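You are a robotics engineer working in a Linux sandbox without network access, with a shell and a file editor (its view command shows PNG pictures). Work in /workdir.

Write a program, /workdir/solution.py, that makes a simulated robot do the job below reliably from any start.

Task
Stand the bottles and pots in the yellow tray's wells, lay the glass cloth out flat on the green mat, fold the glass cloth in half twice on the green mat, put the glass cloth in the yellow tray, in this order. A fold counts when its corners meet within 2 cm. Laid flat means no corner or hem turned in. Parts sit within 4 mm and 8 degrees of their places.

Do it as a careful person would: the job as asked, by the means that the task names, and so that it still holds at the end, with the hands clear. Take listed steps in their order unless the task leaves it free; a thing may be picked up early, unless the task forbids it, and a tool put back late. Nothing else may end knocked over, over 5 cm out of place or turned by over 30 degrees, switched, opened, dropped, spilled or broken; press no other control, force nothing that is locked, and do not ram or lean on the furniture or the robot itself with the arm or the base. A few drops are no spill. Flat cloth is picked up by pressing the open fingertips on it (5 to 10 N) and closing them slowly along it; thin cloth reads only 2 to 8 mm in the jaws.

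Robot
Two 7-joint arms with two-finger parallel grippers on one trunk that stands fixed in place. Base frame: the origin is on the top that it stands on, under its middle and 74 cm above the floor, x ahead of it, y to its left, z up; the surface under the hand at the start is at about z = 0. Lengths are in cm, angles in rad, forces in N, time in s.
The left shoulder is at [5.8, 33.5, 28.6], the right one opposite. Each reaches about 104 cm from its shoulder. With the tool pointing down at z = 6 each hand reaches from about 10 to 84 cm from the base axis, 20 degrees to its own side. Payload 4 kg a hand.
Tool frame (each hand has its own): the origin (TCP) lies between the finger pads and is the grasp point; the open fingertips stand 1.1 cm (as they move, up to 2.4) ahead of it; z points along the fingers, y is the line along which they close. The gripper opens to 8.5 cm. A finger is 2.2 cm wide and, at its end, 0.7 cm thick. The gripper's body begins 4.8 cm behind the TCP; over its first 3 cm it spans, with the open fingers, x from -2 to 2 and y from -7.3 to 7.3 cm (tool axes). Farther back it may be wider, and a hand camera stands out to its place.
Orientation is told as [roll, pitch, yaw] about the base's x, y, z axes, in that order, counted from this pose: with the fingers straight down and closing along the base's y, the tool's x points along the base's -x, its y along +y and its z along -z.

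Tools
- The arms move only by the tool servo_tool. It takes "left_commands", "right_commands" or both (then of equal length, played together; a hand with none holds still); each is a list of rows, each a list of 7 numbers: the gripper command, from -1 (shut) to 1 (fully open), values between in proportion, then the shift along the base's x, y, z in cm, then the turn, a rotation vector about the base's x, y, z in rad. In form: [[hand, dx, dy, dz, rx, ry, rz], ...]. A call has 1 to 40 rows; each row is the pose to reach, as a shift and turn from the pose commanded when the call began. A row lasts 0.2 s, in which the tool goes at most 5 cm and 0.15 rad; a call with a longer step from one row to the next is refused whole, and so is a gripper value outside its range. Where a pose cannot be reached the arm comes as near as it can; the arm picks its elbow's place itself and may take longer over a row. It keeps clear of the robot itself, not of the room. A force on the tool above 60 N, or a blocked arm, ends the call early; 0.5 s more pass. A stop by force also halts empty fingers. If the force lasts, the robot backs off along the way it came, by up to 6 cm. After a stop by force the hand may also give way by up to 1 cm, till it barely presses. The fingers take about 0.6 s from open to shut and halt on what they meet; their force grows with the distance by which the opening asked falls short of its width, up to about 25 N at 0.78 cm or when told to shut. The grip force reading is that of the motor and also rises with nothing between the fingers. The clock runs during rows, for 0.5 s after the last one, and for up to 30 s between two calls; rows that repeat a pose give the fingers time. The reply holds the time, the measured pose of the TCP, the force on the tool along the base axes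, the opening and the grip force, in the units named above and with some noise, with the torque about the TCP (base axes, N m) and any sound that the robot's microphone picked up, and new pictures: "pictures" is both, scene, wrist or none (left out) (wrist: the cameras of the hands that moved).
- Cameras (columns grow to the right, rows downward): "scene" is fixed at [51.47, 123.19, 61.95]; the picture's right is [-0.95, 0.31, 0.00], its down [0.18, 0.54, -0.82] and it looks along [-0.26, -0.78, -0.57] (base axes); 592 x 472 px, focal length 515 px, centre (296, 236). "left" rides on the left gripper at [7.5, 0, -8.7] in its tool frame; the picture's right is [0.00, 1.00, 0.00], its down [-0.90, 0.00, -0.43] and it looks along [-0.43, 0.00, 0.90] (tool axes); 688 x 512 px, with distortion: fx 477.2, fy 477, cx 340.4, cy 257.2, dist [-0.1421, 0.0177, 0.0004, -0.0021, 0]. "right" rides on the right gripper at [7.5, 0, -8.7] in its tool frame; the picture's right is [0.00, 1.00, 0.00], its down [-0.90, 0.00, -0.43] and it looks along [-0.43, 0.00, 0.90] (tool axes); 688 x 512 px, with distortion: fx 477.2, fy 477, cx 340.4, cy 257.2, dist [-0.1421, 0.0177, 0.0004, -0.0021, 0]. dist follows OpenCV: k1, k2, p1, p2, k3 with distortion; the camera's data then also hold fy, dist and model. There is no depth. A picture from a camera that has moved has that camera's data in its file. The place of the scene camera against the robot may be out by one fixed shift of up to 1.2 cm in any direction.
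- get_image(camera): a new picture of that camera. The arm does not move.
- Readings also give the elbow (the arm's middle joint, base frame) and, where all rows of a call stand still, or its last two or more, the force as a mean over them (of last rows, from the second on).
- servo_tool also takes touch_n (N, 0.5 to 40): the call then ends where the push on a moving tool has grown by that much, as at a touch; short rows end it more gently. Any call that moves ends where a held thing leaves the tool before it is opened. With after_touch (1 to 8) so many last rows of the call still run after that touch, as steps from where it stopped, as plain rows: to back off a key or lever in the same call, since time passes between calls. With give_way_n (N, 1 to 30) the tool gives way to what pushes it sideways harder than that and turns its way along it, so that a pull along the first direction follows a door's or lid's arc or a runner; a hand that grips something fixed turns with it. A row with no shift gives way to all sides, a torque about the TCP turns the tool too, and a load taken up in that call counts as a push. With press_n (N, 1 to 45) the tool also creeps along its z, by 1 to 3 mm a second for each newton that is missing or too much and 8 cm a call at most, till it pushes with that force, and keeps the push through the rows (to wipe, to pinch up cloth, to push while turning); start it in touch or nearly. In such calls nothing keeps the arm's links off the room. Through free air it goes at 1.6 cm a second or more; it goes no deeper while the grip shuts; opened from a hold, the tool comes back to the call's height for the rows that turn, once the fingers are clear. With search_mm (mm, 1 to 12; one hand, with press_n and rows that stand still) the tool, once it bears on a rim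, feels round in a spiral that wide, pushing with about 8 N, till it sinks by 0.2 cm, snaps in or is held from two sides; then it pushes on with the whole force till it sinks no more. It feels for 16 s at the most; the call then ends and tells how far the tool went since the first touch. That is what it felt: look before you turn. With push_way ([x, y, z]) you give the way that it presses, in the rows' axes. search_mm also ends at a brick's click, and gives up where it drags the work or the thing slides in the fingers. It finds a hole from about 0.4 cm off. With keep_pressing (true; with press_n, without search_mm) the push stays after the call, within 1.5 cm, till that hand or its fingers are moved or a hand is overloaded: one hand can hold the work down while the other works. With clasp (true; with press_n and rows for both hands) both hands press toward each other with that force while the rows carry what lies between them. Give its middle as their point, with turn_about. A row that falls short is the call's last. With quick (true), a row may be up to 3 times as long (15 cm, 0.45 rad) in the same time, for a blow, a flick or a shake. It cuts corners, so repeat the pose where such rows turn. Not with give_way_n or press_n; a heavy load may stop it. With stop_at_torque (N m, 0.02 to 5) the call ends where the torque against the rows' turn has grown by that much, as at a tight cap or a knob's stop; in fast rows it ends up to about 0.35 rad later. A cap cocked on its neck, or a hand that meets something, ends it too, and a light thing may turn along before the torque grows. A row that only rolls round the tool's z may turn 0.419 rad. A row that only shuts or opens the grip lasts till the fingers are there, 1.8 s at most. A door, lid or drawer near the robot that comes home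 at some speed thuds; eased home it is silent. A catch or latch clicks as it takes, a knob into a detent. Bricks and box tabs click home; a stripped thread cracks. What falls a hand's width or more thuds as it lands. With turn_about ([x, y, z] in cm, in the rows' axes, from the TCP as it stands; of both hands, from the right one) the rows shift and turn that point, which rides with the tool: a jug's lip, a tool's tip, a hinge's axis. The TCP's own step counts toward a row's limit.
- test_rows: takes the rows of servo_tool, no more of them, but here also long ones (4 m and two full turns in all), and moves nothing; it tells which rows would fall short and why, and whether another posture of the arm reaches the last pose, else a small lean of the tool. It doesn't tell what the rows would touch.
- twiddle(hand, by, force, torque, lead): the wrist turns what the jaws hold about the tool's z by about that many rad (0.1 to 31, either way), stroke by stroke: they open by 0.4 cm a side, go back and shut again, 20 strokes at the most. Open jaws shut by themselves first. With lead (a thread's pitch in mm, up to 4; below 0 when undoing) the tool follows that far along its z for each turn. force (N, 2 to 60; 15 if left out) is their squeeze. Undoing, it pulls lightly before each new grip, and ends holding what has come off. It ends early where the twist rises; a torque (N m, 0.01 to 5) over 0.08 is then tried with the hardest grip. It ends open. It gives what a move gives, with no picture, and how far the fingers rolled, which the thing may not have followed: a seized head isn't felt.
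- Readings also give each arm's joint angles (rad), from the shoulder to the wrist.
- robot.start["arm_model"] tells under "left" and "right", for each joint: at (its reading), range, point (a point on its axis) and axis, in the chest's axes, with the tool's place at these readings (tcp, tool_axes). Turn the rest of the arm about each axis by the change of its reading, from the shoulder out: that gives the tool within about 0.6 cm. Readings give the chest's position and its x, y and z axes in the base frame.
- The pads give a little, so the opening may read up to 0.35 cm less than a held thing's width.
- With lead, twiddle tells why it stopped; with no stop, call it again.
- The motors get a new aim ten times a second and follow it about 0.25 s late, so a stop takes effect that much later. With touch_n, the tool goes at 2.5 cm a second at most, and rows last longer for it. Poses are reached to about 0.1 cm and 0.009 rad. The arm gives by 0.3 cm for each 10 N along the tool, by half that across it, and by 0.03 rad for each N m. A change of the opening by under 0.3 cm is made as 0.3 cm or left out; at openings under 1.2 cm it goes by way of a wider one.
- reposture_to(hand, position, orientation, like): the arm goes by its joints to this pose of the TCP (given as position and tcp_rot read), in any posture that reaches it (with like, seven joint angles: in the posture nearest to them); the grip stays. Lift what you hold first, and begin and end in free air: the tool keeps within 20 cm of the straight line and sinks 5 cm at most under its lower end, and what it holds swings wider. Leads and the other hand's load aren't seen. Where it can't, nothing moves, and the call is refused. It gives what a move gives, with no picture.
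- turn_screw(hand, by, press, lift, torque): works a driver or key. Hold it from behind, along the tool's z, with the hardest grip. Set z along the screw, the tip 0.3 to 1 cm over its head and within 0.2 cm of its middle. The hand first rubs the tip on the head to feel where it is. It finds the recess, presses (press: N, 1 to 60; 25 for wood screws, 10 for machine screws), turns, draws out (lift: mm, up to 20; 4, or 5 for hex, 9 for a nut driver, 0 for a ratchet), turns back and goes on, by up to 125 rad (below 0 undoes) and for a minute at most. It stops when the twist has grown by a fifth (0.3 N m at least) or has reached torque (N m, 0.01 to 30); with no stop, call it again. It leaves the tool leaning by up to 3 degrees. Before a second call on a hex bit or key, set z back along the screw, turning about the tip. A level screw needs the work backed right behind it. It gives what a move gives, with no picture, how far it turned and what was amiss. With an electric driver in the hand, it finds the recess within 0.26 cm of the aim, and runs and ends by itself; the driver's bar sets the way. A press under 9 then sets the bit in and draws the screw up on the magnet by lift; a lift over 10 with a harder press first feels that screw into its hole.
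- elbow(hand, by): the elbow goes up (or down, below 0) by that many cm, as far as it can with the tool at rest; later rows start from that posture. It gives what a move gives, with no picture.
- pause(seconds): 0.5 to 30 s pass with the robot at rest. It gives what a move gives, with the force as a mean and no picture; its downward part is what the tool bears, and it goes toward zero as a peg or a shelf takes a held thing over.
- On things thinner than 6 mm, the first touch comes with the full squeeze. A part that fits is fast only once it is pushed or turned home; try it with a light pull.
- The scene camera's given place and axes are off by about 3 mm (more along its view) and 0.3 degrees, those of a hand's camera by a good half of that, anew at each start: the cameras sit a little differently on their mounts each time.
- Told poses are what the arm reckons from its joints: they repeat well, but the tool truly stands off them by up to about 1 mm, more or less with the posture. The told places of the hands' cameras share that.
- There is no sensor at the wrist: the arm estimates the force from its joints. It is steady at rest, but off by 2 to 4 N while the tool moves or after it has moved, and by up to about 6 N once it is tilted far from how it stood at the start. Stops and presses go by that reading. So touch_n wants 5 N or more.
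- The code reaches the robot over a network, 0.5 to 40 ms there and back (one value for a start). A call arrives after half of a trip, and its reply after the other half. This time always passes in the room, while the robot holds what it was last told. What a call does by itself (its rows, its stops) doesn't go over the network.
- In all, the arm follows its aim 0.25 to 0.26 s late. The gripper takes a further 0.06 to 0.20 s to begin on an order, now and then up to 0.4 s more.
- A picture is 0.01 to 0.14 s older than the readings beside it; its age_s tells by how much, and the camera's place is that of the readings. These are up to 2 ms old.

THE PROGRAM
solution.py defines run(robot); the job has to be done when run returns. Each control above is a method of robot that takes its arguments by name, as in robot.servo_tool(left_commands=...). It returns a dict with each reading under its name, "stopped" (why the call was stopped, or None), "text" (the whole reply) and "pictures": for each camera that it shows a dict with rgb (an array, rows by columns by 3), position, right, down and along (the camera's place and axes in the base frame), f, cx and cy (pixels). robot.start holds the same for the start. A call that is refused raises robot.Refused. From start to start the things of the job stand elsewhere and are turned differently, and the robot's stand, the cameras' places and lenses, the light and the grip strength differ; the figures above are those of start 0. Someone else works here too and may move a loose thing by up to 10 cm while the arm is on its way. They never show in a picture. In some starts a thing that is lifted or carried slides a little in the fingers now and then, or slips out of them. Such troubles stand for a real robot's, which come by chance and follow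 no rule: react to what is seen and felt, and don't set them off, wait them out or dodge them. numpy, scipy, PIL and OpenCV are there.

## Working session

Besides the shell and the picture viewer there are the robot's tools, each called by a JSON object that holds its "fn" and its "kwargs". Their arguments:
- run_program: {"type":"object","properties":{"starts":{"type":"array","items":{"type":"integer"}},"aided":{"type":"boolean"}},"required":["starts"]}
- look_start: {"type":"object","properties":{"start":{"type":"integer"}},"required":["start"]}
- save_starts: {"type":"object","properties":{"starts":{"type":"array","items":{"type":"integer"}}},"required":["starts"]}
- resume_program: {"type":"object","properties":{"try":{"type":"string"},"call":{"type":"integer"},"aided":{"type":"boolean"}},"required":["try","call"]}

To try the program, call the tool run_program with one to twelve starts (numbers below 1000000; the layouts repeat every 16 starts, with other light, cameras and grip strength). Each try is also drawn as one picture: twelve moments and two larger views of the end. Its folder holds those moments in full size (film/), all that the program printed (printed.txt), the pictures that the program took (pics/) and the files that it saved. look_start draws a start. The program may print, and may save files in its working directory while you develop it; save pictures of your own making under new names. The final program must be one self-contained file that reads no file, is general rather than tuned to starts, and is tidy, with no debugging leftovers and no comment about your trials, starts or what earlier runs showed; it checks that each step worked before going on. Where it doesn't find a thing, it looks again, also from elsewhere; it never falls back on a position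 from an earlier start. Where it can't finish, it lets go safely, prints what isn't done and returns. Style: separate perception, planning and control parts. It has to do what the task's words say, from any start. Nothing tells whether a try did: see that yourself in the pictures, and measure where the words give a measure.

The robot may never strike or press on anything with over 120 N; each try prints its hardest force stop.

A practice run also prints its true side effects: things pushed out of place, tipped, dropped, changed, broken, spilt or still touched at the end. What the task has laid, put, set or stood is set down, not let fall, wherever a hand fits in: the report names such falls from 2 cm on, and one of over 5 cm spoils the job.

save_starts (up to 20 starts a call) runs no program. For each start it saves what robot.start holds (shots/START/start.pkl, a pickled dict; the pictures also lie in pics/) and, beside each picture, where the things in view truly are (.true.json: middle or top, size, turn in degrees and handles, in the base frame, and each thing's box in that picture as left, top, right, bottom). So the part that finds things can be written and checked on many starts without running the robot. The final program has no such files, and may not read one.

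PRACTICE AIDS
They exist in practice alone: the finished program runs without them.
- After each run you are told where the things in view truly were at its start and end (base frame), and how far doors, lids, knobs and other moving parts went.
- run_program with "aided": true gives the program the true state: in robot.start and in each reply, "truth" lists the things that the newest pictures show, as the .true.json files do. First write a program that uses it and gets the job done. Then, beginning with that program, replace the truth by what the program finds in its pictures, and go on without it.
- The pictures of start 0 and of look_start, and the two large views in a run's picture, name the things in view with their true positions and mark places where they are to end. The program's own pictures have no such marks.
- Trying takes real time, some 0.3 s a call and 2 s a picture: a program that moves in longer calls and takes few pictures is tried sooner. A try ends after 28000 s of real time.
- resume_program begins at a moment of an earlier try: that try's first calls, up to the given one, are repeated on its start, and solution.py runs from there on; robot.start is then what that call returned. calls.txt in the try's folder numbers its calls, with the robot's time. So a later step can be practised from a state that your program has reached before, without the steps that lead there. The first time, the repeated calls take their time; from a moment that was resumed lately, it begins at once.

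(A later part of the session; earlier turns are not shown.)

{"fn": "run_program", "kwargs": {"starts": [44,45,46,47,48,49,50,51,52,53,56,58], "aided": true}}

```text
start 44: the program ran to its end; ended at 1349 s after 652 calls; force stops 0; side effects: none; picture: runs/070_start44/film.png
truly, at the start (base frame, cm): resin bottle middle [16.7, 8.4, 4.1], turned 112.0 degrees; hardener bottle middle [10.3, 73.5, 3.3], turned -110.0 degrees; pigment pot middle [9.0, 11.5, 2.1], turned 106.0 degrees; gel coat pot middle [2.8, 74.5, 2.4], turned -83.0 degrees; glass cloth middle [31.7, 8.0, 1.9], its own corners [[23.5, 3.8, 0.2], [27.6, 13.9, 2.0], [26.4, 14.2, 1.0], [42.6, -0.2, 0.1]], 29% lying open; green mat top [23.5, 43.0, 0.3], turned -90.0 degrees; yellow tray top [32.1, 77.5, 0.4], turned -90.0 degrees; yellow tray middle [28.5, 77.5, 1.2], turned 90.0 degrees; shackle pack middle [28.5, -15.0, 0.8], turned 5.0 degrees
truly, at the end (base frame, cm): resin bottle middle [17.7, 69.6, 4.5], turned -117.0 degrees; hardener bottle middle [17.7, 74.6, 3.7], turned -49.0 degrees; pigment pot middle [17.6, 79.1, 2.5], turned -134.0 degrees; gel coat pot middle [17.7, 84.9, 2.8], turned -97.0 degrees; glass cloth middle [31.8, 77.8, 0.8], its own corners [[24.6, 70.0, 1.1], [24.7, 70.2, 0.5], [24.8, 69.8, 0.5], [24.4, 70.2, 0.6]], 26% lying open; green mat top [23.5, 43.0, 0.3], turned -90.0 degrees; yellow tray top [32.1, 77.5, 0.4], turned -90.0 degrees; yellow tray middle [28.5, 77.5, 1.2], turned 90.0 degrees; brown mailer front wall middle [40.5, -46.0, 0.2], turned to 0.0 degrees (shut 90.0, open 0.0); brown mailer middle [32.0, -46.0, 0.2], turned 90.0 degrees; brown mailer right front ear middle [40.4, -34.6, 0.2], turned to -0.0 degrees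 (shut 90.0, open 0.0); brown mailer left front ear middle [40.4, -57.4, 0.2], turned to -0.0 degrees (shut 90.0, open 0.0); brown mailer right outer wall middle [32.0, -33.5, 0.2], turned to -0.0 degrees (shut 90.0, open 0.0); brown mailer back wall middle [23.4, -46.0, 0.2], turned to -0.0 degrees (shut 90.0, open 0.0); brown mailer left outer wall middle [32.0, -58.5, 0.2], turned to -0.0 degrees (shut 90.0, open 0.0); brown mailer right wall top middle [32.0, -30.0, 0.2], turned to 0.0 degrees (shut 90.0, open 0.0)
truly, parts that move: brown mailer right inner wall turns from 90 (shut) to 0 (open) degrees: 0 at the start, 0 to 0 on the way, 0 at the end; brown mailer right outer wall turns from 90 (shut) to 0 (open) degrees: -0 at the start, -0 to -0 on the way, -0 at the end; brown mailer right back ear turns from 90 (shut) to 0 (open) degrees: 0 at the start, 0 to 0 on the way, 0 at the end; brown mailer back wall turns from 90 (shut) to 0 (open) degrees: -0 at the start, -0 to -0 on the way, -0 at the end; brown mailer left outer wall turns from 90 (shut) to 0 (open) degrees: -0 at the start, -0 to -0 on the way, -0 at the end; brown mailer left back ear turns from 90 (shut) to 0 (open) degrees: 0 at the start, 0 to 0 on the way, 0 at the end; brown mailer left inner wall turns from 90 (shut) to 0 (open) degrees: 0 at the start, 0 to 0 on the way, 0 at the end; brown mailer lid turns from 90 (shut) to 0 (open) degrees: -0 at the start, -0 to -0 on the way, -0 at the end

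start 45: the program ran to its end; ended at 992 s after 447 calls; force stops 0; side effects: none; picture: runs/070_start45/film.png
truly, at the start (base frame, cm): resin bottle middle [13.1, 1.8, 4.1], turned 10.0 degrees; hardener bottle middle [-1.5, 76.4, 3.3], turned 62.0 degrees; pigment pot middle [5.7, 10.4, 2.1], turned -71.0 degrees; gel coat pot middle [6.5, 83.9, 2.4], turned -43.0 degrees; glass cloth middle [33.6, 8.7, 2.0], its own corners [[31.4, 5.5, 1.4], [30.2, 15.8, 0.1], [27.4, 11.5, 3.3], [43.5, -0.2, 0.2]], 23% lying open; green mat top [23.5, 43.0, 0.3], turned -90.0 degrees; yellow tray top [32.1, 77.5, 0.4], turned -90.0 degrees; shackle pack middle [28.5, -15.0, 0.8], turned 5.0 degrees; brown mailer right inner wall middle [32.0, -26.6, 0.2], turned to 0.0 degrees (shut 90.0, open 0.0); yellow tray middle [28.5, 77.5, 1.2], turned 90.0 degrees
truly, at the end (base frame, cm): resin bottle middle [18.1, 69.8, 4.5], turned 130.0 degrees; hardener bottle middle [18.0, 74.7, 3.7], turned 32.0 degrees; pigment pot middle [18.2, 79.1, 2.5], turned 3.0 degrees; gel coat pot middle [18.3, 84.9, 2.8], turned -58.0 degrees; glass cloth middle [32.0, 77.1, 0.8], its own corners [[23.9, 70.6, 1.4], [24.0, 70.2, 0.5], [24.3, 70.0, 0.7], [23.9, 70.4, 0.7]], 26% lying open; green mat top [23.5, 43.0, 0.3], turned -90.0 degrees; yellow tray top [32.5, 77.4, 0.4], turned -91.0 degrees; yellow tray middle [28.9, 77.4, 1.2], turned 89.0 degrees; brown mailer front wall middle [40.5, -46.0, 0.2], turned to 0.0 degrees (shut 90.0, open 0.0); brown mailer middle [32.0, -46.0, 0.2], turned 90.0 degrees; brown mailer right front ear middle [40.4, -34.6, 0.2], turned to -0.0 degrees (shut 90.0, open 0.0); brown mailer left front ear middle [40.4, -57.4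, 0.2], turned to -0.0 degrees (shut 90.0, open 0.0); brown mailer right outer wall middle [32.0, -33.5, 0.2], turned to -0.0 degrees (shut 90.0, open 0.0); brown mailer back wall middle [23.4, -46.0, 0.2], turned to -0.0 degrees (shut 90.0, open 0.0); brown mailer left outer wall middle [32.0, -58.5, 0.2], turned to -0.0 degrees (shut 90.0, open 0.0); brown mailer right wall top middle [32.0, -30.0, 0.2], turned to 0.0 degrees (shut 90.0, open 0.0)
truly, parts that move: brown mailer right inner wall turns from 90 (shut) to 0 (open) degrees: 0 at the start, 0 to 0 on the way, 0 at the end; brown mailer right outer wall turns from 90 (shut) to 0 (open) degrees: -0 at the start, -0 to -0 on the way, -0 at the end; brown mailer right wall top turns from 90 (shut) to 0 (open) degrees: 0 at the start, 0 to 0 on the way, 0 at the end; brown mailer right back ear turns from 90 (shut) to 0 (open) degrees: 0 at the start, 0 to 0 on the way, 0 at the end; brown mailer lid turns from 90 (shut) to 0 (open) degrees: -0 at the start, -0 to -0 on the way, -0 at the end; brown mailer right lid wing turns from 90 (shut) to 0 (open) degrees: 0 at the start, 0 to 0 on the way, 0 at the end; brown mailer tuck flap turns from 90 (shut) to 0 (open) degrees: -0 at the start, -0 to -0 on the way, -0 at the end; brown mailer left outer wall turns from 90 (shut) to 0 (open) degrees: -0 at the start, -0 to -0 on the way, -0 at the end

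start 46: the program ran to its end; ended at 646 s after 299 calls; force stops 0; side effects: none; picture: runs/070_start46/film.png
truly, at the start (base frame, cm): resin bottle middle [13.0, 12.8, 4.1], turned 62.0 degrees; hardener bottle middle [0.9, 73.7, 3.3], turned -7.0 degrees; pigment pot middle [20.1, 7.9, 2.1], turned 178.0 degrees; gel coat pot middle [8.0, 71.8, 2.4], turned 155.0 degrees; glass cloth middle [32.5, 8.6, 1.7], its own corners [[25.0, 3.6, 0.3], [28.4, 15.6, 0.1], [25.8, 19.6, 1.8], [45.9, 2.6, 0.2]], 33% lying open; green mat top [23.5, 43.0, 0.3], turned -90.0 degrees; yellow tray top [32.1, 77.5, 0.4], turned -90.0 degrees; shackle pack middle [28.5, -15.0, 0.8], turned 5.0 degrees; yellow tray middle [28.5, 77.5, 1.2], turned 90.0 degrees; brown mailer right inner wall middle [32.0, -26.6, 0.2], turned to 0.0 degrees (shut 90.0, open 0.0)
truly, at the end (base frame, cm): resin bottle middle [17.9, 69.6, 4.5], turned -149.0 degrees; hardener bottle middle [17.9, 74.5, 3.7], turned 51.0 degrees; pigment pot middle [18.0, 79.0, 2.5], turned -49.0 degrees; gel coat pot middle [18.1, 84.8, 2.8], turned 109.0 degrees; glass cloth middle [32.3, 77.3, 0.8], its own corners [[24.9, 69.9, 0.7], [24.8, 70.1, 0.5], [24.8, 70.0, 0.6], [25.1, 69.6, 0.6]], 25% lying open; green mat top [23.5, 43.0, 0.3], turned -90.0 degrees; yellow tray top [32.3, 77.2, 0.4], turned -91.0 degrees; yellow tray middle [28.7, 77.2, 1.2], turned 89.0 degrees; brown mailer front wall middle [40.5, -46.0, 0.2], turned to 0.0 degrees (shut 90.0, open 0.0); brown mailer middle [32.0, -46.0, 0.2], turned 90.0 degrees; brown mailer right front ear middle [40.4, -34.6, 0.2], turned to -0.0 degrees (shut 90.0, open 0.0); brown mailer left front ear middle [40.4, -57.4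, 0.2], turned to -0.0 degrees (shut 90.0, open 0.0); brown mailer right outer wall middle [32.0, -33.5, 0.2], turned to -0.0 degrees (shut 90.0, open 0.0); brown mailer back wall middle [23.4, -46.0, 0.2], turned to -0.0 degrees (shut 90.0, open 0.0); brown mailer left outer wall middle [32.0, -58.5, 0.2], turned to -0.0 degrees (shut 90.0, open 0.0); brown mailer right wall top middle [32.0, -30.0, 0.2], turned to 0.0 degrees (shut 90.0, open 0.0)
truly, parts that move: brown mailer right inner wall turns from 90 (shut) to 0 (open) degrees: 0 at the start, 0 to 0 on the way, 0 at the end; brown mailer right outer wall turns from 90 (shut) to 0 (open) degrees: -0 at the start, -0 to -0 on the way, -0 at the end; brown mailer right back ear turns from 90 (shut) to 0 (open) degrees: 0 at the start, 0 to 0 on the way, 0 at the end; brown mailer back wall turns from 90 (shut) to 0 (open) degrees: -0 at the start, -0 to -0 on the way, -0 at the end; brown mailer right lid wing turns from 90 (shut) to 0 (open) degrees: 0 at the start, 0 to 0 on the way, 0 at the end; brown mailer lid turns from 90 (shut) to 0 (open) degrees: -0 at the start, -0 to -0 on the way, -0 at the end; brown mailer left lid wing turns from 90 (shut) to 0 (open) degrees: 0 at the start, 0 to 0 on the way, 0 at the end; brown mailer tuck flap turns from 90 (shut) to 0 (open) degrees: -0 at the start, -0 to -0 on the way, -0 at the end

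start 47: the program ran to its end; ended at 603 s after 280 calls; force stops 0; side effects: none; picture: runs/070_start47/film.png
truly, at the start (base frame, cm): resin bottle middle [18.2, 7.1, 4.1], turned 148.0 degrees; hardener bottle middle [9.0, 68.1, 3.3], turned -128.0 degrees; gel coat pot middle [0.6, 81.5, 2.4], turned -64.0 degrees; glass cloth middle [32.5, 8.6, 1.7], its own corners [[25.0, 3.6, 0.3], [28.4, 15.6, 0.1], [25.8, 19.6, 1.8], [45.9, 2.6, 0.2]], 33% lying open; yellow tray top [32.1, 77.5, 0.4], turned -90.0 degrees; shackle pack middle [28.5, -15.0, 0.8], turned 5.0 degrees; yellow tray middle [28.5, 77.5, 1.2], turned 90.0 degrees; brown mailer right inner wall middle [32.0, -26.6, 0.2], turned to 0.0 degrees (shut 90.0, open 0.0)
truly, at the end (base frame, cm): resin bottle middle [17.8, 69.9, 4.5], turned -77.0 degrees; hardener bottle middle [17.8, 74.8, 3.7], turned -114.0 degrees; pigment pot middle [17.8, 79.3, 2.5], turned 136.0 degrees; gel coat pot middle [17.9, 85.1, 2.8], turned -79.0 degrees; glass cloth middle [32.1, 77.7, 0.7], its own corners [[24.6, 70.2, 0.8], [25.1, 69.8, 0.5], [25.3, 70.0, 0.6], [24.8, 70.0, 0.6]], 25% lying open; green mat top [23.5, 43.0, 0.3], turned -90.0 degrees; yellow tray top [32.2, 77.6, 0.4], turned -90.0 degrees; yellow tray middle [28.6, 77.6, 1.2], turned 90.0 degrees; brown mailer front wall middle [40.5, -46.0, 0.2], turned to 0.0 degrees (shut 90.0, open 0.0); brown mailer middle [32.0, -46.0, 0.2], turned 90.0 degrees; brown mailer right front ear middle [40.4, -34.6, 0.2], turned to -0.0 degrees (shut 90.0, open 0.0); brown mailer left front ear middle [40.4, -57.4, 0.2], turned to -0.0 degrees (shut 90.0, open 0.0); brown mailer right outer wall middle [32.0, -33.5, 0.2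], turned to -0.0 degrees (shut 90.0, open 0.0); brown mailer back wall middle [23.4, -46.0, 0.2], turned to -0.0 degrees (shut 90.0, open 0.0); brown mailer left outer wall middle [32.0, -58.5, 0.2], turned to -0.0 degrees (shut 90.0, open 0.0); brown mailer right wall top middle [32.0, -30.0, 0.2], turned to 0.0 degrees (shut 90.0, open 0.0)
truly, parts that move: brown mailer right inner wall turns from 90 (shut) to 0 (open) degrees: 0 at the start, 0 to 0 on the way, 0 at the end; brown mailer right front ear turns from 90 (shut) to 0 (open) degrees: -0 at the start, -0 to -0 on the way, -0 at the end; brown mailer right wall top turns from 90 (shut) to 0 (open) degrees: 0 at the start, 0 to 0 on the way, 0 at the end; brown mailer right outer wall turns from 90 (shut) to 0 (open) degrees: -0 at the start, -0 to -0 on the way, -0 at the end; brown mailer front wall turns from 90 (shut) to 0 (open) degrees: 0 at the start, 0 to 0 on the way, 0 at the end; brown mailer left outer wall turns from 90 (shut) to 0 (open) degrees: -0 at the start, -0 to -0 on the way, -0 at the end; brown mailer lid turns from 90 (shut) to 0 (open) degrees: -0 at the start, -0 to -0 on the way, -0 at the end; brown mailer right lid wing turns from 90 (shut) to 0 (open) degrees: 0 at the start, 0 to 0 on the way, 0 at the end

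start 48: the program ran to its end; ended at 1542 s after 707 calls; force stops 0; side effects: none; picture: runs/070_start48/film.png
truly, at the start (base frame, cm): resin bottle middle [4.3, 13.6, 4.1], turned 131.0 degrees; hardener bottle middle [0.7, 56.9, 3.3], turned 13.0 degrees; pigment pot middle [11.6, 15.8, 2.1], turned -127.0 degrees; gel coat pot middle [5.5, 73.2, 2.4], turned -13.0 degrees; glass cloth middle [31.0, 5.8, 2.0], its own corners [[25.6, 0.7, 0.9], [28.2, 13.8, 0.1], [24.0, 10.5, 3.4], [41.3, -0.9, 0.1]], 27% lying open; green mat top [23.5, 43.0, 0.3], turned -90.0 degrees; yellow tray top [32.1, 77.5, 0.4], turned -90.0 degrees; shackle pack middle [28.5, -15.0, 0.8], turned 5.0 degrees; yellow tray middle [28.5, 77.5, 1.2], turned 90.0 degrees; brown mailer right inner wall middle [32.0, -26.6, 0.2], turned to 0.0 degrees (shut 90.0, open 0.0); brown mailer right wall top middle [32.0, -30.0, 0.2], turned to 0.0 degrees (shut 90.0, open 0.0)
truly, at the end (base frame, cm): resin bottle middle [17.9, 69.6, 4.5], turned -138.0 degrees; hardener bottle middle [17.9, 74.5, 3.7], turned 73.0 degrees; pigment pot middle [17.8, 78.9, 2.5], turned 23.0 degrees; gel coat pot middle [17.9, 84.7, 2.8], turned -28.0 degrees; glass cloth middle [31.6, 77.4, 0.8], its own corners [[24.0, 69.7, 1.2], [24.6, 70.2, 1.2], [23.7, 70.2, 0.5], [23.9, 70.5, 1.3]], 26% lying open; green mat top [23.5, 43.0, 0.3], turned -90.0 degrees; yellow tray top [32.2, 77.4, 0.4], turned -90.0 degrees; yellow tray middle [28.6, 77.4, 1.2], turned 90.0 degrees; brown mailer front wall middle [40.5, -46.0, 0.2], turned to 0.0 degrees (shut 90.0, open 0.0); brown mailer middle [32.0, -46.0, 0.2], turned 90.0 degrees; brown mailer right front ear middle [40.4, -34.6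, 0.2], turned to -0.0 degrees (shut 90.0, open 0.0); brown mailer left front ear middle [40.4, -57.4, 0.2], turned to -0.0 degrees (shut 90.0, open 0.0); brown mailer right outer wall middle [32.0, -33.5, 0.2], turned to -0.0 degrees (shut 90.0, open 0.0); brown mailer back wall middle [23.4, -46.0, 0.2], turned to -0.0 degrees (shut 90.0, open 0.0); brown mailer left outer wall middle [32.0, -58.5, 0.2], turned to -0.0 degrees (shut 90.0, open 0.0); brown mailer right wall top middle [32.0, -30.0, 0.2], turned to 0.0 degrees (shut 90.0, open 0.0)
truly, parts that move: brown mailer right inner wall turns from 90 (shut) to 0 (open) degrees: 0 at the start, 0 to 0 on the way, 0 at the end; brown mailer right wall top turns from 90 (shut) to 0 (open) degrees: 0 at the start, 0 to 0 on the way, 0 at the end; brown mailer front wall turns from 90 (shut) to 0 (open) degrees: 0 at the start, 0 to 0 on the way, 0 at the end; brown mailer right front ear turns from 90 (shut) to 0 (open) degrees: -0 at the start, -0 to -0 on the way, -0 at the end; brown mailer left front ear turns from 90 (shut) to 0 (open) degrees: -0 at the start, -0 to -0 on the way, -0 at the end; brown mailer right outer wall turns from 90 (shut) to 0 (open) degrees: -0 at the start, -0 to -0 on the way, -0 at the end; brown mailer left outer wall turns from 90 (shut) to 0 (open) degrees: -0 at the start, -0 to -0 on the way, -0 at the end; brown mailer left wall top turns from 90 (shut) to 0 (open) degrees: 0 at the start, 0 to 0 on the way, 0 at the end

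start 49: the program ran to its end; ended at 2236 s after 1048 calls; force stops 0; side effects: none; picture: runs/070_start49/film.png
truly, at the start (base frame, cm): resin bottle middle [14.8, 6.8, 4.1], turned -178.0 degrees; hardener bottle middle [5.7, 73.2, 3.3], turned -74.0 degrees; pigment pot middle [15.4, 0.3, 2.1], turned -79.0 degrees; gel coat pot middle [3.6, 65.6, 2.4], turned -173.0 degrees; glass cloth middle [33.6, 1.9, 2.0], its own corners [[30.5, -2.9, 1.8], [30.4, 8.2, 1.0], [27.1, 5.4, 2.8], [44.3, -7.6, 0.2]], 25% lying open; green mat top [23.5, 38.0, 0.3], turned -90.0 degrees; yellow tray top [32.1, 72.5, 0.4], turned -90.0 degrees; shackle pack middle [28.5, -20.0, 0.8], turned 5.0 degrees; yellow tray middle [28.5, 72.5, 1.2], turned 90.0 degrees; brown mailer right inner wall middle [32.0, -31.6, 0.2], turned to 0.0 degrees (shut 90.0, open 0.0)
truly, at the end (base frame, cm): resin bottle middle [17.8, 64.4, 4.5], turned -28.0 degrees; pigment pot middle [17.8, 73.8, 2.5], turned 71.0 degrees; gel coat pot middle [17.8, 79.7, 2.8], turned 172.0 degrees; glass cloth middle [35.0, 37.0, 0.6], its own corners [[40.3, 53.4, 0.4], [42.9, 22.7, 0.7], [42.9, 21.1, 0.4], [42.7, 51.7, 0.4]], 51% lying open; green mat top [23.5, 38.0, 0.3], turned -90.0 degrees; yellow tray top [32.2, 72.4, 0.4], turned -90.0 degrees; yellow tray middle [28.6, 72.3, 1.2], turned 90.0 degrees; repair kit leaflet middle [-12.6, 46.0, 13.3], turned 92.0 degrees; shackle pack middle [28.5, -20.0, 0.8], turned 5.0 degrees
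truly, parts that move: brown mailer right inner wall turns from 90 (shut) to 0 (open) degrees: 0 at the start, 0 to 0 on the way, 0 at the end; brown mailer right outer wall turns from 90 (shut) to 0 (open) degrees: -0 at the start, -0 to -0 on the way, -0 at the end; brown mailer right wall top turns from 90 (shut) to 0 (open) degrees: 0 at the start, 0 to 0 on the way, 0 at the end; brown mailer right back ear turns from 90 (shut) to 0 (open) degrees: 0 at the start, 0 to 0 on the way, 0 at the end; brown mailer right lid wing turns from 90 (shut) to 0 (open) degrees: 0 at the start, 0 to 0 on the way, 0 at the end; brown mailer lid turns from 90 (shut) to 0 (open) degrees: -0 at the start, -0 to -0 on the way, -0 at the end; brown mailer tuck flap turns from 90 (shut) to 0 (open) degrees: -0 at the start, -0 to -0 on the way, -0 at the end; brown mailer right front ear turns from 90 (shut) to 0 (open) degrees: -0 at the start, -0 to -0 on the way, -0 at the end

start 50: the program ran to its end; ended at 1969 s after 933 calls; force stops 0; side effects: none; picture: runs/070_start50/film.png
truly, at the start (base frame, cm): resin bottle middle [13.8, 9.3, 4.1], turned -88.0 degrees; hardener bottle middle [3.1, 69.5, 3.3], turned -111.0 degrees; pigment pot middle [7.8, 8.1, 2.1], turned -157.0 degrees; gel coat pot middle [1.6, 77.3, 2.4], turned -120.0 degrees; glass cloth middle [27.0, 3.9, 1.7], its own corners [[19.3, 1.9, 2.7], [23.3, 13.7, 0.3], [24.7, 9.7, 1.8], [35.5, -8.6, 0.1]], 29% lying open; yellow tray top [32.1, 77.5, 0.4], turned -90.0 degrees; shackle pack middle [28.5, -15.0, 0.8], turned 5.0 degrees; yellow tray middle [28.5, 77.5, 1.2], turned 90.0 degrees
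truly, at the end (base frame, cm): resin bottle middle [18.0, 69.9, 4.5], turned 1.0 degrees; hardener bottle middle [18.1, 74.8, 3.7], turned -128.0 degrees; pigment pot middle [18.2, 79.2, 2.5], turned -5.0 degrees; gel coat pot middle [18.3, 85.0, 2.8], turned -136.0 degrees; glass cloth middle [27.6, 39.2, 0.5], its own corners [[42.5, 55.8, 0.4], [42.3, 24.5, 1.4], [12.4, 22.7, 0.7], [11.4, 53.3, 0.4]], 99% lying open; green mat top [23.5, 43.0, 0.3], turned -90.0 degrees; yellow tray top [32.5, 77.4, 0.4], turned -91.0 degrees; brown mailer front wall middle [40.5, -46.0, 0.2], turned to 0.0 degrees (shut 90.0, open 0.0); brown mailer middle [32.0, -46.0, 0.2], turned 90.0 degrees; brown mailer right front ear middle [40.4, -34.6, 0.2], turned to -0.0 degrees (shut 90.0, open 0.0); brown mailer left front ear middle [40.4, -57.4, 0.2], turned to -0.0 degrees (shut 90.0, open 0.0); brown mailer right outer wall middle [32.0, -33.5, 0.2], turned to -0.0 degrees (shut 90.0, open 0.0); brown mailer back wall middle [23.4, -46.0, 0.2], turned to -0.0 degrees (shut 90.0, open 0.0); brown mailer left outer wall middle [32.0, -58.5, 0.2], turned to -0.0 degrees (shut 90.0, open 0.0); brown mailer right wall top middle [32.0, -30.0, 0.2], turned to 0.0 degrees (shut 90.0, open 0.0); brown mailer right back ear middle [23.6, -34.6, 0.2], turned to 0.0 degrees (shut 90.0, open 0.0)
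truly, parts that move: brown mailer right front ear turns from 90 (shut) to 0 (open) degrees: -0 at the start, -0 to -0 on the way, -0 at the end; brown mailer right inner wall turns from 90 (shut) to 0 (open) degrees: 0 at the start, 0 to 0 on the way, 0 at the end; brown mailer right wall top turns from 90 (shut) to 0 (open) degrees: 0 at the start, 0 to 0 on the way, 0 at the end; brown mailer right outer wall turns from 90 (shut) to 0 (open) degrees: -0 at the start, -0 to -0 on the way, -0 at the end; brown mailer front wall turns from 90 (shut) to 0 (open) degrees: 0 at the start, 0 to 0 on the way, 0 at the end; brown mailer left front ear turns from 90 (shut) to 0 (open) degrees: -0 at the start, -0 to -0 on the way, -0 at the end; brown mailer back wall turns from 90 (shut) to 0 (open) degrees: -0 at the start, -0 to -0 on the way, -0 at the end; brown mailer left outer wall turns from 90 (shut) to 0 (open) degrees: -0 at the start, -0 to -0 on the way, -0 at the end

start 51: the program ran to its end; ended at 1034 s after 477 calls; force stops 0; side effects: none; picture: runs/070_start51/film.png
truly, at the start (base frame, cm): resin bottle middle [8.4, 17.4, 4.1], turned 27.0 degrees; hardener bottle middle [8.4, 80.3, 3.3], turned -158.0 degrees; pigment pot middle [7.2, 8.8, 2.1], turned -90.0 degrees; gel coat pot middle [6.5, 71.9, 2.4], turned 96.0 degrees; glass cloth middle [32.7, 0.9, 1.8], its own corners [[25.9, -3.9, 0.1], [28.5, 6.7, 1.3], [24.4, 4.8, 2.7], [43.7, -3.9, 0.1]], 29% lying open; green mat top [23.5, 43.0, 0.3], turned -90.0 degrees; yellow tray top [32.1, 77.5, 0.4], turned -90.0 degrees; yellow tray middle [28.5, 77.5, 1.2], turned 90.0 degrees; shackle pack middle [28.5, -15.0, 0.8], turned 5.0 degrees
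truly, at the end (base frame, cm): resin bottle middle [17.7, 69.9, 4.5], turned 177.0 degrees; hardener bottle middle [17.7, 74.8, 3.7], turned -173.0 degrees; pigment pot middle [17.6, 79.3, 2.5], turned -16.0 degrees; gel coat pot middle [17.7, 85.1, 2.8], turned 82.0 degrees; glass cloth middle [31.5, 77.8, 0.8], its own corners [[23.8, 70.1, 0.6], [24.0, 70.9, 0.8], [23.9, 70.6, 0.5], [24.1, 70.7, 0.6]], 27% lying open; green mat top [23.5, 43.0, 0.3], turned -90.0 degrees; yellow tray top [32.1, 77.6, 0.4], turned -90.0 degrees; yellow tray middle [28.5, 77.6, 1.2], turned 90.0 degrees; brown mailer front wall middle [40.5, -46.0, 0.2], turned to 0.0 degrees (shut 90.0, open 0.0); brown mailer middle [32.0, -46.0, 0.2], turned 90.0 degrees; brown mailer right front ear middle [40.4, -34.6, 0.2], turned to -0.0 degrees (shut 90.0, open 0.0); brown mailer left front ear middle [40.4, -57.4, 0.2], turned to -0.0 degrees (shut 90.0, open 0.0); brown mailer right outer wall middle [32.0, -33.5, 0.2], turned to -0.0 degrees (shut 90.0, open 0.0); brown mailer back wall middle [23.4, -46.0, 0.2], turned to -0.0 degrees (shut 90.0, open 0.0); brown mailer left outer wall middle [32.0, -58.5, 0.2], turned to -0.0 degrees (shut 90.0, open 0.0); brown mailer right wall top middle [32.0, -30.0, 0.2], turned to 0.0 degrees (shut 90.0, open 0.0)
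truly, parts that move: brown mailer front wall turns from 90 (shut) to 0 (open) degrees: 0 at the start, 0 to 0 on the way, 0 at the end; brown mailer right front ear turns from 90 (shut) to 0 (open) degrees: -0 at the start, -0 to -0 on the way, -0 at the end; brown mailer left front ear turns from 90 (shut) to 0 (open) degrees: -0 at the start, -0 to -0 on the way, -0 at the end; brown mailer right outer wall turns from 90 (shut) to 0 (open) degrees: -0 at the start, -0 to -0 on the way, -0 at the end; brown mailer back wall turns from 90 (shut) to 0 (open) degrees: -0 at the start, -0 to -0 on the way, -0 at the end; brown mailer left outer wall turns from 90 (shut) to 0 (open) degrees: -0 at the start, -0 to -0 on the way, -0 at the end; brown mailer right wall top turns from 90 (shut) to 0 (open) degrees: 0 at the start, 0 to 0 on the way, 0 at the end; brown mailer right back ear turns from 90 (shut) to 0 (open) degrees: 0 at the start, 0 to 0 on the way, 0 at the end

start 52: the program ran to its end; ended at 1063 s after 472 calls; force stops 0; side effects: none; picture: runs/070_start52/film.png
truly, at the start (base frame, cm): resin bottle middle [20.3, 8.0, 4.1], turned -17.0 degrees; hardener bottle middle [9.9, 84.8, 3.3], turned 24.0 degrees; pigment pot middle [14.9, 17.2, 2.1], turned -111.0 degrees; gel coat pot middle [1.2, 88.1, 2.4], turned 87.0 degrees; glass cloth middle [31.0, 4.6, 1.5], its own corners [[25.4, -1.8, 1.3], [23.1, 9.2, 0.1], [27.2, 10.6, 0.8], [48.0, -1.9, 0.0]], 41% lying open; green mat top [23.5, 43.0, 0.3], turned -90.0 degrees; yellow tray top [32.1, 77.5, 0.4], turned -90.0 degrees; shackle pack middle [28.5, -15.0, 0.8], turned 5.0 degrees; yellow tray middle [28.5, 77.5, 1.2], turned 90.0 degrees; brown mailer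 right inner wall middle [32.0, -26.6, 0.2], turned to 0.0 degrees (shut 90.0, open 0.0)
truly, at the end (base frame, cm): resin bottle middle [17.6, 69.6, 4.5], turned 116.0 degrees; hardener bottle middle [17.8, 74.5, 3.7], turned 66.0 degrees; pigment pot middle [17.9, 79.1, 2.5], turned 22.0 degrees; gel coat pot middle [18.2, 84.8, 2.8], turned 71.0 degrees; glass cloth middle [32.0, 77.2, 0.9], its own corners [[23.2, 70.6, 0.5], [23.3, 70.6, 0.6], [24.3, 69.9, 0.9], [24.7, 72.4, 0.9]], 26% lying open; green mat top [23.5, 43.0, 0.3], turned -90.0 degrees; yellow tray top [32.2, 76.8, 0.4], turned -92.0 degrees; yellow tray middle [28.6, 77.0, 1.2], turned 88.0 degrees; brown mailer front wall middle [40.5, -46.0, 0.2], turned to 0.0 degrees (shut 90.0, open 0.0); brown mailer middle [32.0, -46.0, 0.2], turned 90.0 degrees; brown mailer right front ear middle [40.4, -34.6, 0.2], turned to -0.0 degrees (shut 90.0, open 0.0); brown mailer left front ear middle [40.4, -57.4, 0.2], turned to -0.0 degrees (shut 90.0, open 0.0); brown mailer right outer wall middle [32.0, -33.5, 0.2], turned to -0.0 degrees (shut 90.0, open 0.0); brown mailer back wall middle [23.4, -46.0, 0.2], turned to -0.0 degrees (shut 90.0, open 0.0); brown mailer left outer wall middle [32.0, -58.5, 0.2], turned to -0.0 degrees (shut 90.0, open 0.0); brown mailer right wall top middle [32.0, -30.0, 0.2], turned to 0.0 degrees (shut 90.0, open 0.0)
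truly, parts that move: brown mailer right inner wall turns from 90 (shut) to 0 (open) degrees: 0 at the start, 0 to 0 on the way, 0 at the end; brown mailer right front ear turns from 90 (shut) to 0 (open) degrees: -0 at the start, -0 to -0 on the way, -0 at the end; brown mailer front wall turns from 90 (shut) to 0 (open) degrees: 0 at the start, 0 to 0 on the way, 0 at the end; brown mailer back wall turns from 90 (shut) to 0 (open) degrees: -0 at the start, -0 to -0 on the way, -0 at the end; brown mailer right lid wing turns from 90 (shut) to 0 (open) degrees: 0 at the start, 0 to 0 on the way, 0 at the end; brown mailer left front ear turns from 90 (shut) to 0 (open) degrees: -0 at the start, -0 to -0 on the way, -0 at the end; brown mailer left outer wall turns from 90 (shut) to 0 (open) degrees: -0 at the start, -0 to -0 on the way, -0 at the end; brown mailer lid turns from 90 (shut) to 0 (open) degrees: -0 at the start, -0 to -0 on the way, -0 at the end

start 53: the program ran to its end; ended at 2262 s after 982 calls; force stops 0; side effects: none; picture: runs/070_start53/film.png
truly, at the start (base frame, cm): resin bottle middle [16.9, 12.1, 4.1], turned 111.0 degrees; hardener bottle middle [8.8, 62.7, 3.3], turned -131.0 degrees; pigment pot middle [7.8, 10.8, 2.1], turned -74.0 degrees; gel coat pot middle [6.8, 78.8, 2.4], turned 139.0 degrees; glass cloth middle [30.2, 3.5, 1.7], its own corners [[26.4, 1.2, 2.8], [26.2, 9.3, 1.5], [26.7, 8.5, 1.8], [39.9, -8.0, 0.1]], 28% lying open; green mat top [23.5, 38.0, 0.3], turned -90.0 degrees; yellow tray top [32.1, 72.5, 0.4], turned -90.0 degrees; yellow tray middle [28.5, 72.5, 1.2], turned 90.0 degrees; shackle pack middle [28.5, -20.0, 0.8], turned 5.0 degrees
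truly, at the end (base frame, cm): resin bottle middle [17.7, 65.2, 4.5], turned -116.0 degrees; hardener bottle middle [17.9, 70.1, 3.7], turned -117.0 degrees; pigment pot middle [18.1, 74.5, 2.5], turned 16.0 degrees; gel coat pot middle [18.3, 80.4, 2.8], turned 111.0 degrees; glass cloth middle [32.1, 71.9, 0.8], its own corners [[24.7, 64.5, 0.9], [24.8, 66.2, 2.2], [24.5, 64.4, 1.0], [24.7, 64.6, 0.9]], 26% lying open; green mat top [23.5, 38.0, 0.3], turned -90.0 degrees; yellow tray top [32.4, 72.4, 0.4], turned -92.0 degrees; yellow tray middle [28.8, 72.5, 1.2], turned 88.0 degrees; brown mailer right front ear middle [40.4, -39.6, 0.2], turned to -0.0 degrees (shut 90.0, open 0.0); brown mailer front wall middle [40.5, -51.0, 0.2], turned to 0.0 degrees (shut 90.0, open 0.0); brown mailer middle [32.0, -51.0, 0.2], turned 90.0 degrees; brown mailer right outer wall middle [32.0, -38.5, 0.2], turned to -0.0 degrees (shut 90.0, open 0.0); brown mailer right wall top middle [32.0, -35.0, 0.2], turned to 0.0 degrees (shut 90.0, open 0.0); brown mailer right inner wall middle [32.0, -31.6, 0.2], turned to 0.0 degrees (shut 90.0, open 0.0); brown mailer right back ear middle [23.6, -39.6, 0.2], turned to 0.0 degrees (shut 90.0, open 0.0); brown mailer back wall middle [23.4, -51.0, 0.2], turned to -0.0 degrees (shut 90.0, open 0.0)
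truly, parts that move: brown mailer right inner wall turns from 90 (shut) to 0 (open) degrees: 0 at the start, 0 to 0 on the way, 0 at the end; brown mailer right outer wall turns from 90 (shut) to 0 (open) degrees: -0 at the start, -0 to -0 on the way, -0 at the end; brown mailer right wall top turns from 90 (shut) to 0 (open) degrees: 0 at the start, 0 to 0 on the way, 0 at the end; brown mailer right back ear turns from 90 (shut) to 0 (open) degrees: 0 at the start, 0 to 0 on the way, 0 at the end; brown mailer right lid wing turns from 90 (shut) to 0 (open) degrees: 0 at the start, 0 to 0 on the way, 0 at the end; brown mailer lid turns from 90 (shut) to 0 (open) degrees: -0 at the start, -0 to -0 on the way, -0 at the end; brown mailer tuck flap turns from 90 (shut) to 0 (open) degrees: -0 at the start, -0 to -0 on the way, -0 at the end; brown mailer right front ear turns from 90 (shut) to 0 (open) degrees: -0 at the start, -0 to -0 on the way, -0 at the end

start 56: the program ran to its end; ended at 657 s after 358 calls; force stops 0; side effects: none; picture: runs/070_start56/film.png
truly, at the start (base frame, cm): resin bottle middle [11.9, 6.4, 4.1], turned -32.0 degrees; hardener bottle middle [2.3, 62.8, 3.3], turned 168.0 degrees; pigment pot middle [11.1, -7.1, 2.1], turned -35.0 degrees; gel coat pot middle [3.3, 73.3, 2.4], turned 174.0 degrees; glass cloth middle [31.3, -8.6, 2.0], its own corners [[29.1, -13.3, 0.4], [26.6, -1.1, 0.1], [24.0, -1.6, 2.0], [42.7, -14.5, 0.1]], 25% lying open; green mat top [23.5, 33.0, 0.3], turned -90.0 degrees; yellow tray middle [28.5, 67.5, 1.2], turned 90.0 degrees; shackle pack middle [28.5, -25.0, 0.8], turned 5.0 degrees
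truly, at the end (base frame, cm): resin bottle middle [30.0, 35.8, 2.4], turned 29.0 degrees; hardener bottle middle [18.1, 66.1, 3.7], turned 168.0 degrees; pigment pot middle [18.3, 70.6, 2.5], turned 107.0 degrees; gel coat pot middle [18.5, 76.4, 2.8], turned 159.0 degrees; glass cloth middle [31.3, -8.6, 2.0], its own corners [[29.1, -13.3, 0.4], [26.6, -1.1, 0.1], [24.0, -1.6, 2.0], [42.7, -14.5, 0.1]], 25% lying open; green mat top [23.5, 33.0, 0.3], turned -90.0 degrees; yellow tray top [32.5, 68.6, 0.4], turned -92.0 degrees; brown mailer right front ear middle [40.4, -44.6, 0.2], turned to -0.0 degrees (shut 90.0, open 0.0); brown mailer right outer wall middle [32.0, -43.5, 0.2], turned to -0.0 degrees (shut 90.0, open 0.0); brown mailer right wall top middle [32.0, -40.0, 0.2], turned to 0.0 degrees (shut 90.0, open 0.0); brown mailer right inner wall middle [32.0, -36.6, 0.2], turned to 0.0 degrees (shut 90.0, open 0.0); brown mailer front wall middle [40.5, -56.0, 0.2], turned to 0.0 degrees (shut 90.0, open 0.0); brown mailer middle [32.0, -56.0, 0.2], turned 90.0 degrees; brown mailer right back ear middle [23.6, -44.6, 0.2], turned to 0.0 degrees (shut 90.0, open 0.0); brown mailer back wall middle [23.4, -56.0, 0.2], turned to -0.0 degrees (shut 90.0, open 0.0); shackle pack middle [28.5, -25.0, 0.8], turned 5.0 degrees
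truly, parts that move: brown mailer right outer wall turns from 90 (shut) to 0 (open) degrees: -0 at the start, -0 to -0 on the way, -0 at the end; brown mailer right wall top turns from 90 (shut) to 0 (open) degrees: 0 at the start, 0 to 0 on the way, 0 at the end; brown mailer right inner wall turns from 90 (shut) to 0 (open) degrees: 0 at the start, 0 to 0 on the way, 0 at the end; brown mailer right back ear turns from 90 (shut) to 0 (open) degrees: 0 at the start, 0 to 0 on the way, 0 at the end; brown mailer back wall turns from 90 (shut) to 0 (open) degrees: -0 at the start, -0 to -0 on the way, -0 at the end; brown mailer right lid wing turns from 90 (shut) to 0 (open) degrees: 0 at the start, 0 to 0 on the way, 0 at the end; brown mailer lid turns from 90 (shut) to 0 (open) degrees: -0 at the start, -0 to -0 on the way, -0 at the end; brown mailer tuck flap turns from 90 (shut) to 0 (open) degrees: -0 at the start, -0 to -0 on the way, -0 at the end

start 58: the program ran to its end; ended at 1704 s after 420 calls; force stops 0; side effects: none; picture: runs/070_start58/film.png
truly, at the start (base frame, cm): resin bottle middle [5.9, 11.5, 4.1], turned -166.0 degrees; hardener bottle middle [2.1, 68.6, 3.3], turned -91.0 degrees; pigment pot middle [8.2, -1.4, 2.1], turned -117.0 degrees; gel coat pot middle [0.6, 76.5, 2.4], turned 42.0 degrees; glass cloth middle [26.4, 0.5, 2.3], its own corners [[24.6, -4.8, 0.5], [25.6, 6.6, 0.1], [19.8, 4.3, 3.9], [36.8, -10.2, 0.1]], 24% lying open; green mat top [18.5, 38.0, 0.3], turned -90.0 degrees; yellow tray top [27.1, 72.5, 0.4], turned -90.0 degrees; shackle pack middle [23.5, -20.0, 0.8], turned 5.0 degrees; yellow tray middle [23.5, 72.5, 1.2], turned 90.0 degrees
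truly, at the end (base frame, cm): resin bottle middle [12.7, 64.9, 4.5], turned -93.0 degrees; hardener bottle middle [12.8, 69.9, 3.7], turned -107.0 degrees; pigment pot middle [12.9, 74.3, 2.5], turned -27.0 degrees; gel coat pot middle [13.2, 80.2, 2.8], turned 27.0 degrees; glass cloth middle [27.0, 72.4, 0.8], its own corners [[19.0, 65.4, 0.5], [19.0, 65.8, 0.6], [19.1, 65.3, 0.6], [19.4, 65.8, 1.2]], 25% lying open; green mat top [18.5, 38.0, 0.3], turned -90.0 degrees; yellow tray top [27.3, 72.3, 0.4], turned -92.0 degrees; brown mailer right front ear middle [35.4, -39.6, 0.2], turned to -0.0 degrees (shut 90.0, open 0.0); brown mailer front wall middle [35.5, -51.0, 0.2], turned to 0.0 degrees (shut 90.0, open 0.0); brown mailer middle [27.0, -51.0, 0.2], turned 90.0 degrees; brown mailer right outer wall middle [27.0, -38.5, 0.2], turned to -0.0 degrees (shut 90.0, open 0.0); brown mailer right wall top middle [27.0, -35.0, 0.2], turned to 0.0 degrees (shut 90.0, open 0.0); brown mailer right inner wall middle [27.0, -31.6, 0.2], turned to 0.0 degrees (shut 90.0, open 0.0); brown mailer left front ear middle [35.4, -62.4, 0.2], turned to -0.0 degrees (shut 90.0, open 0.0); brown mailer right back ear middle [18.6, -39.6, 0.2], turned to 0.0 degrees (shut 90.0, open 0.0); brown mailer back wall middle [18.4, -51.0, 0.2], turned to -0.0 degrees (shut 90.0, open 0.0)
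truly, parts that move: brown mailer right front ear turns from 90 (shut) to 0 (open) degrees: -0 at the start, -0 to -0 on the way, -0 at the end; brown mailer right inner wall turns from 90 (shut) to 0 (open) degrees: 0 at the start, 0 to 0 on the way, 0 at the end; brown mailer right wall top turns from 90 (shut) to 0 (open) degrees: 0 at the start, 0 to 0 on the way, 0 at the end; brown mailer right outer wall turns from 90 (shut) to 0 (open) degrees: -0 at the start, -0 to -0 on the way, -0 at the end; brown mailer front wall turns from 90 (shut) to 0 (open) degrees: 0 at the start, 0 to 0 on the way, 0 at the end; brown mailer right back ear turns from 90 (shut) to 0 (open) degrees: 0 at the start, 0 to 0 on the way, 0 at the end; brown mailer left front ear turns from 90 (shut) to 0 (open) degrees: -0 at the start, -0 to -0 on the way, -0 at the end; brown mailer back wall turns from 90 (shut) to 0 (open) degrees: -0 at the start, -0 to -0 on the way, -0 at the end
```

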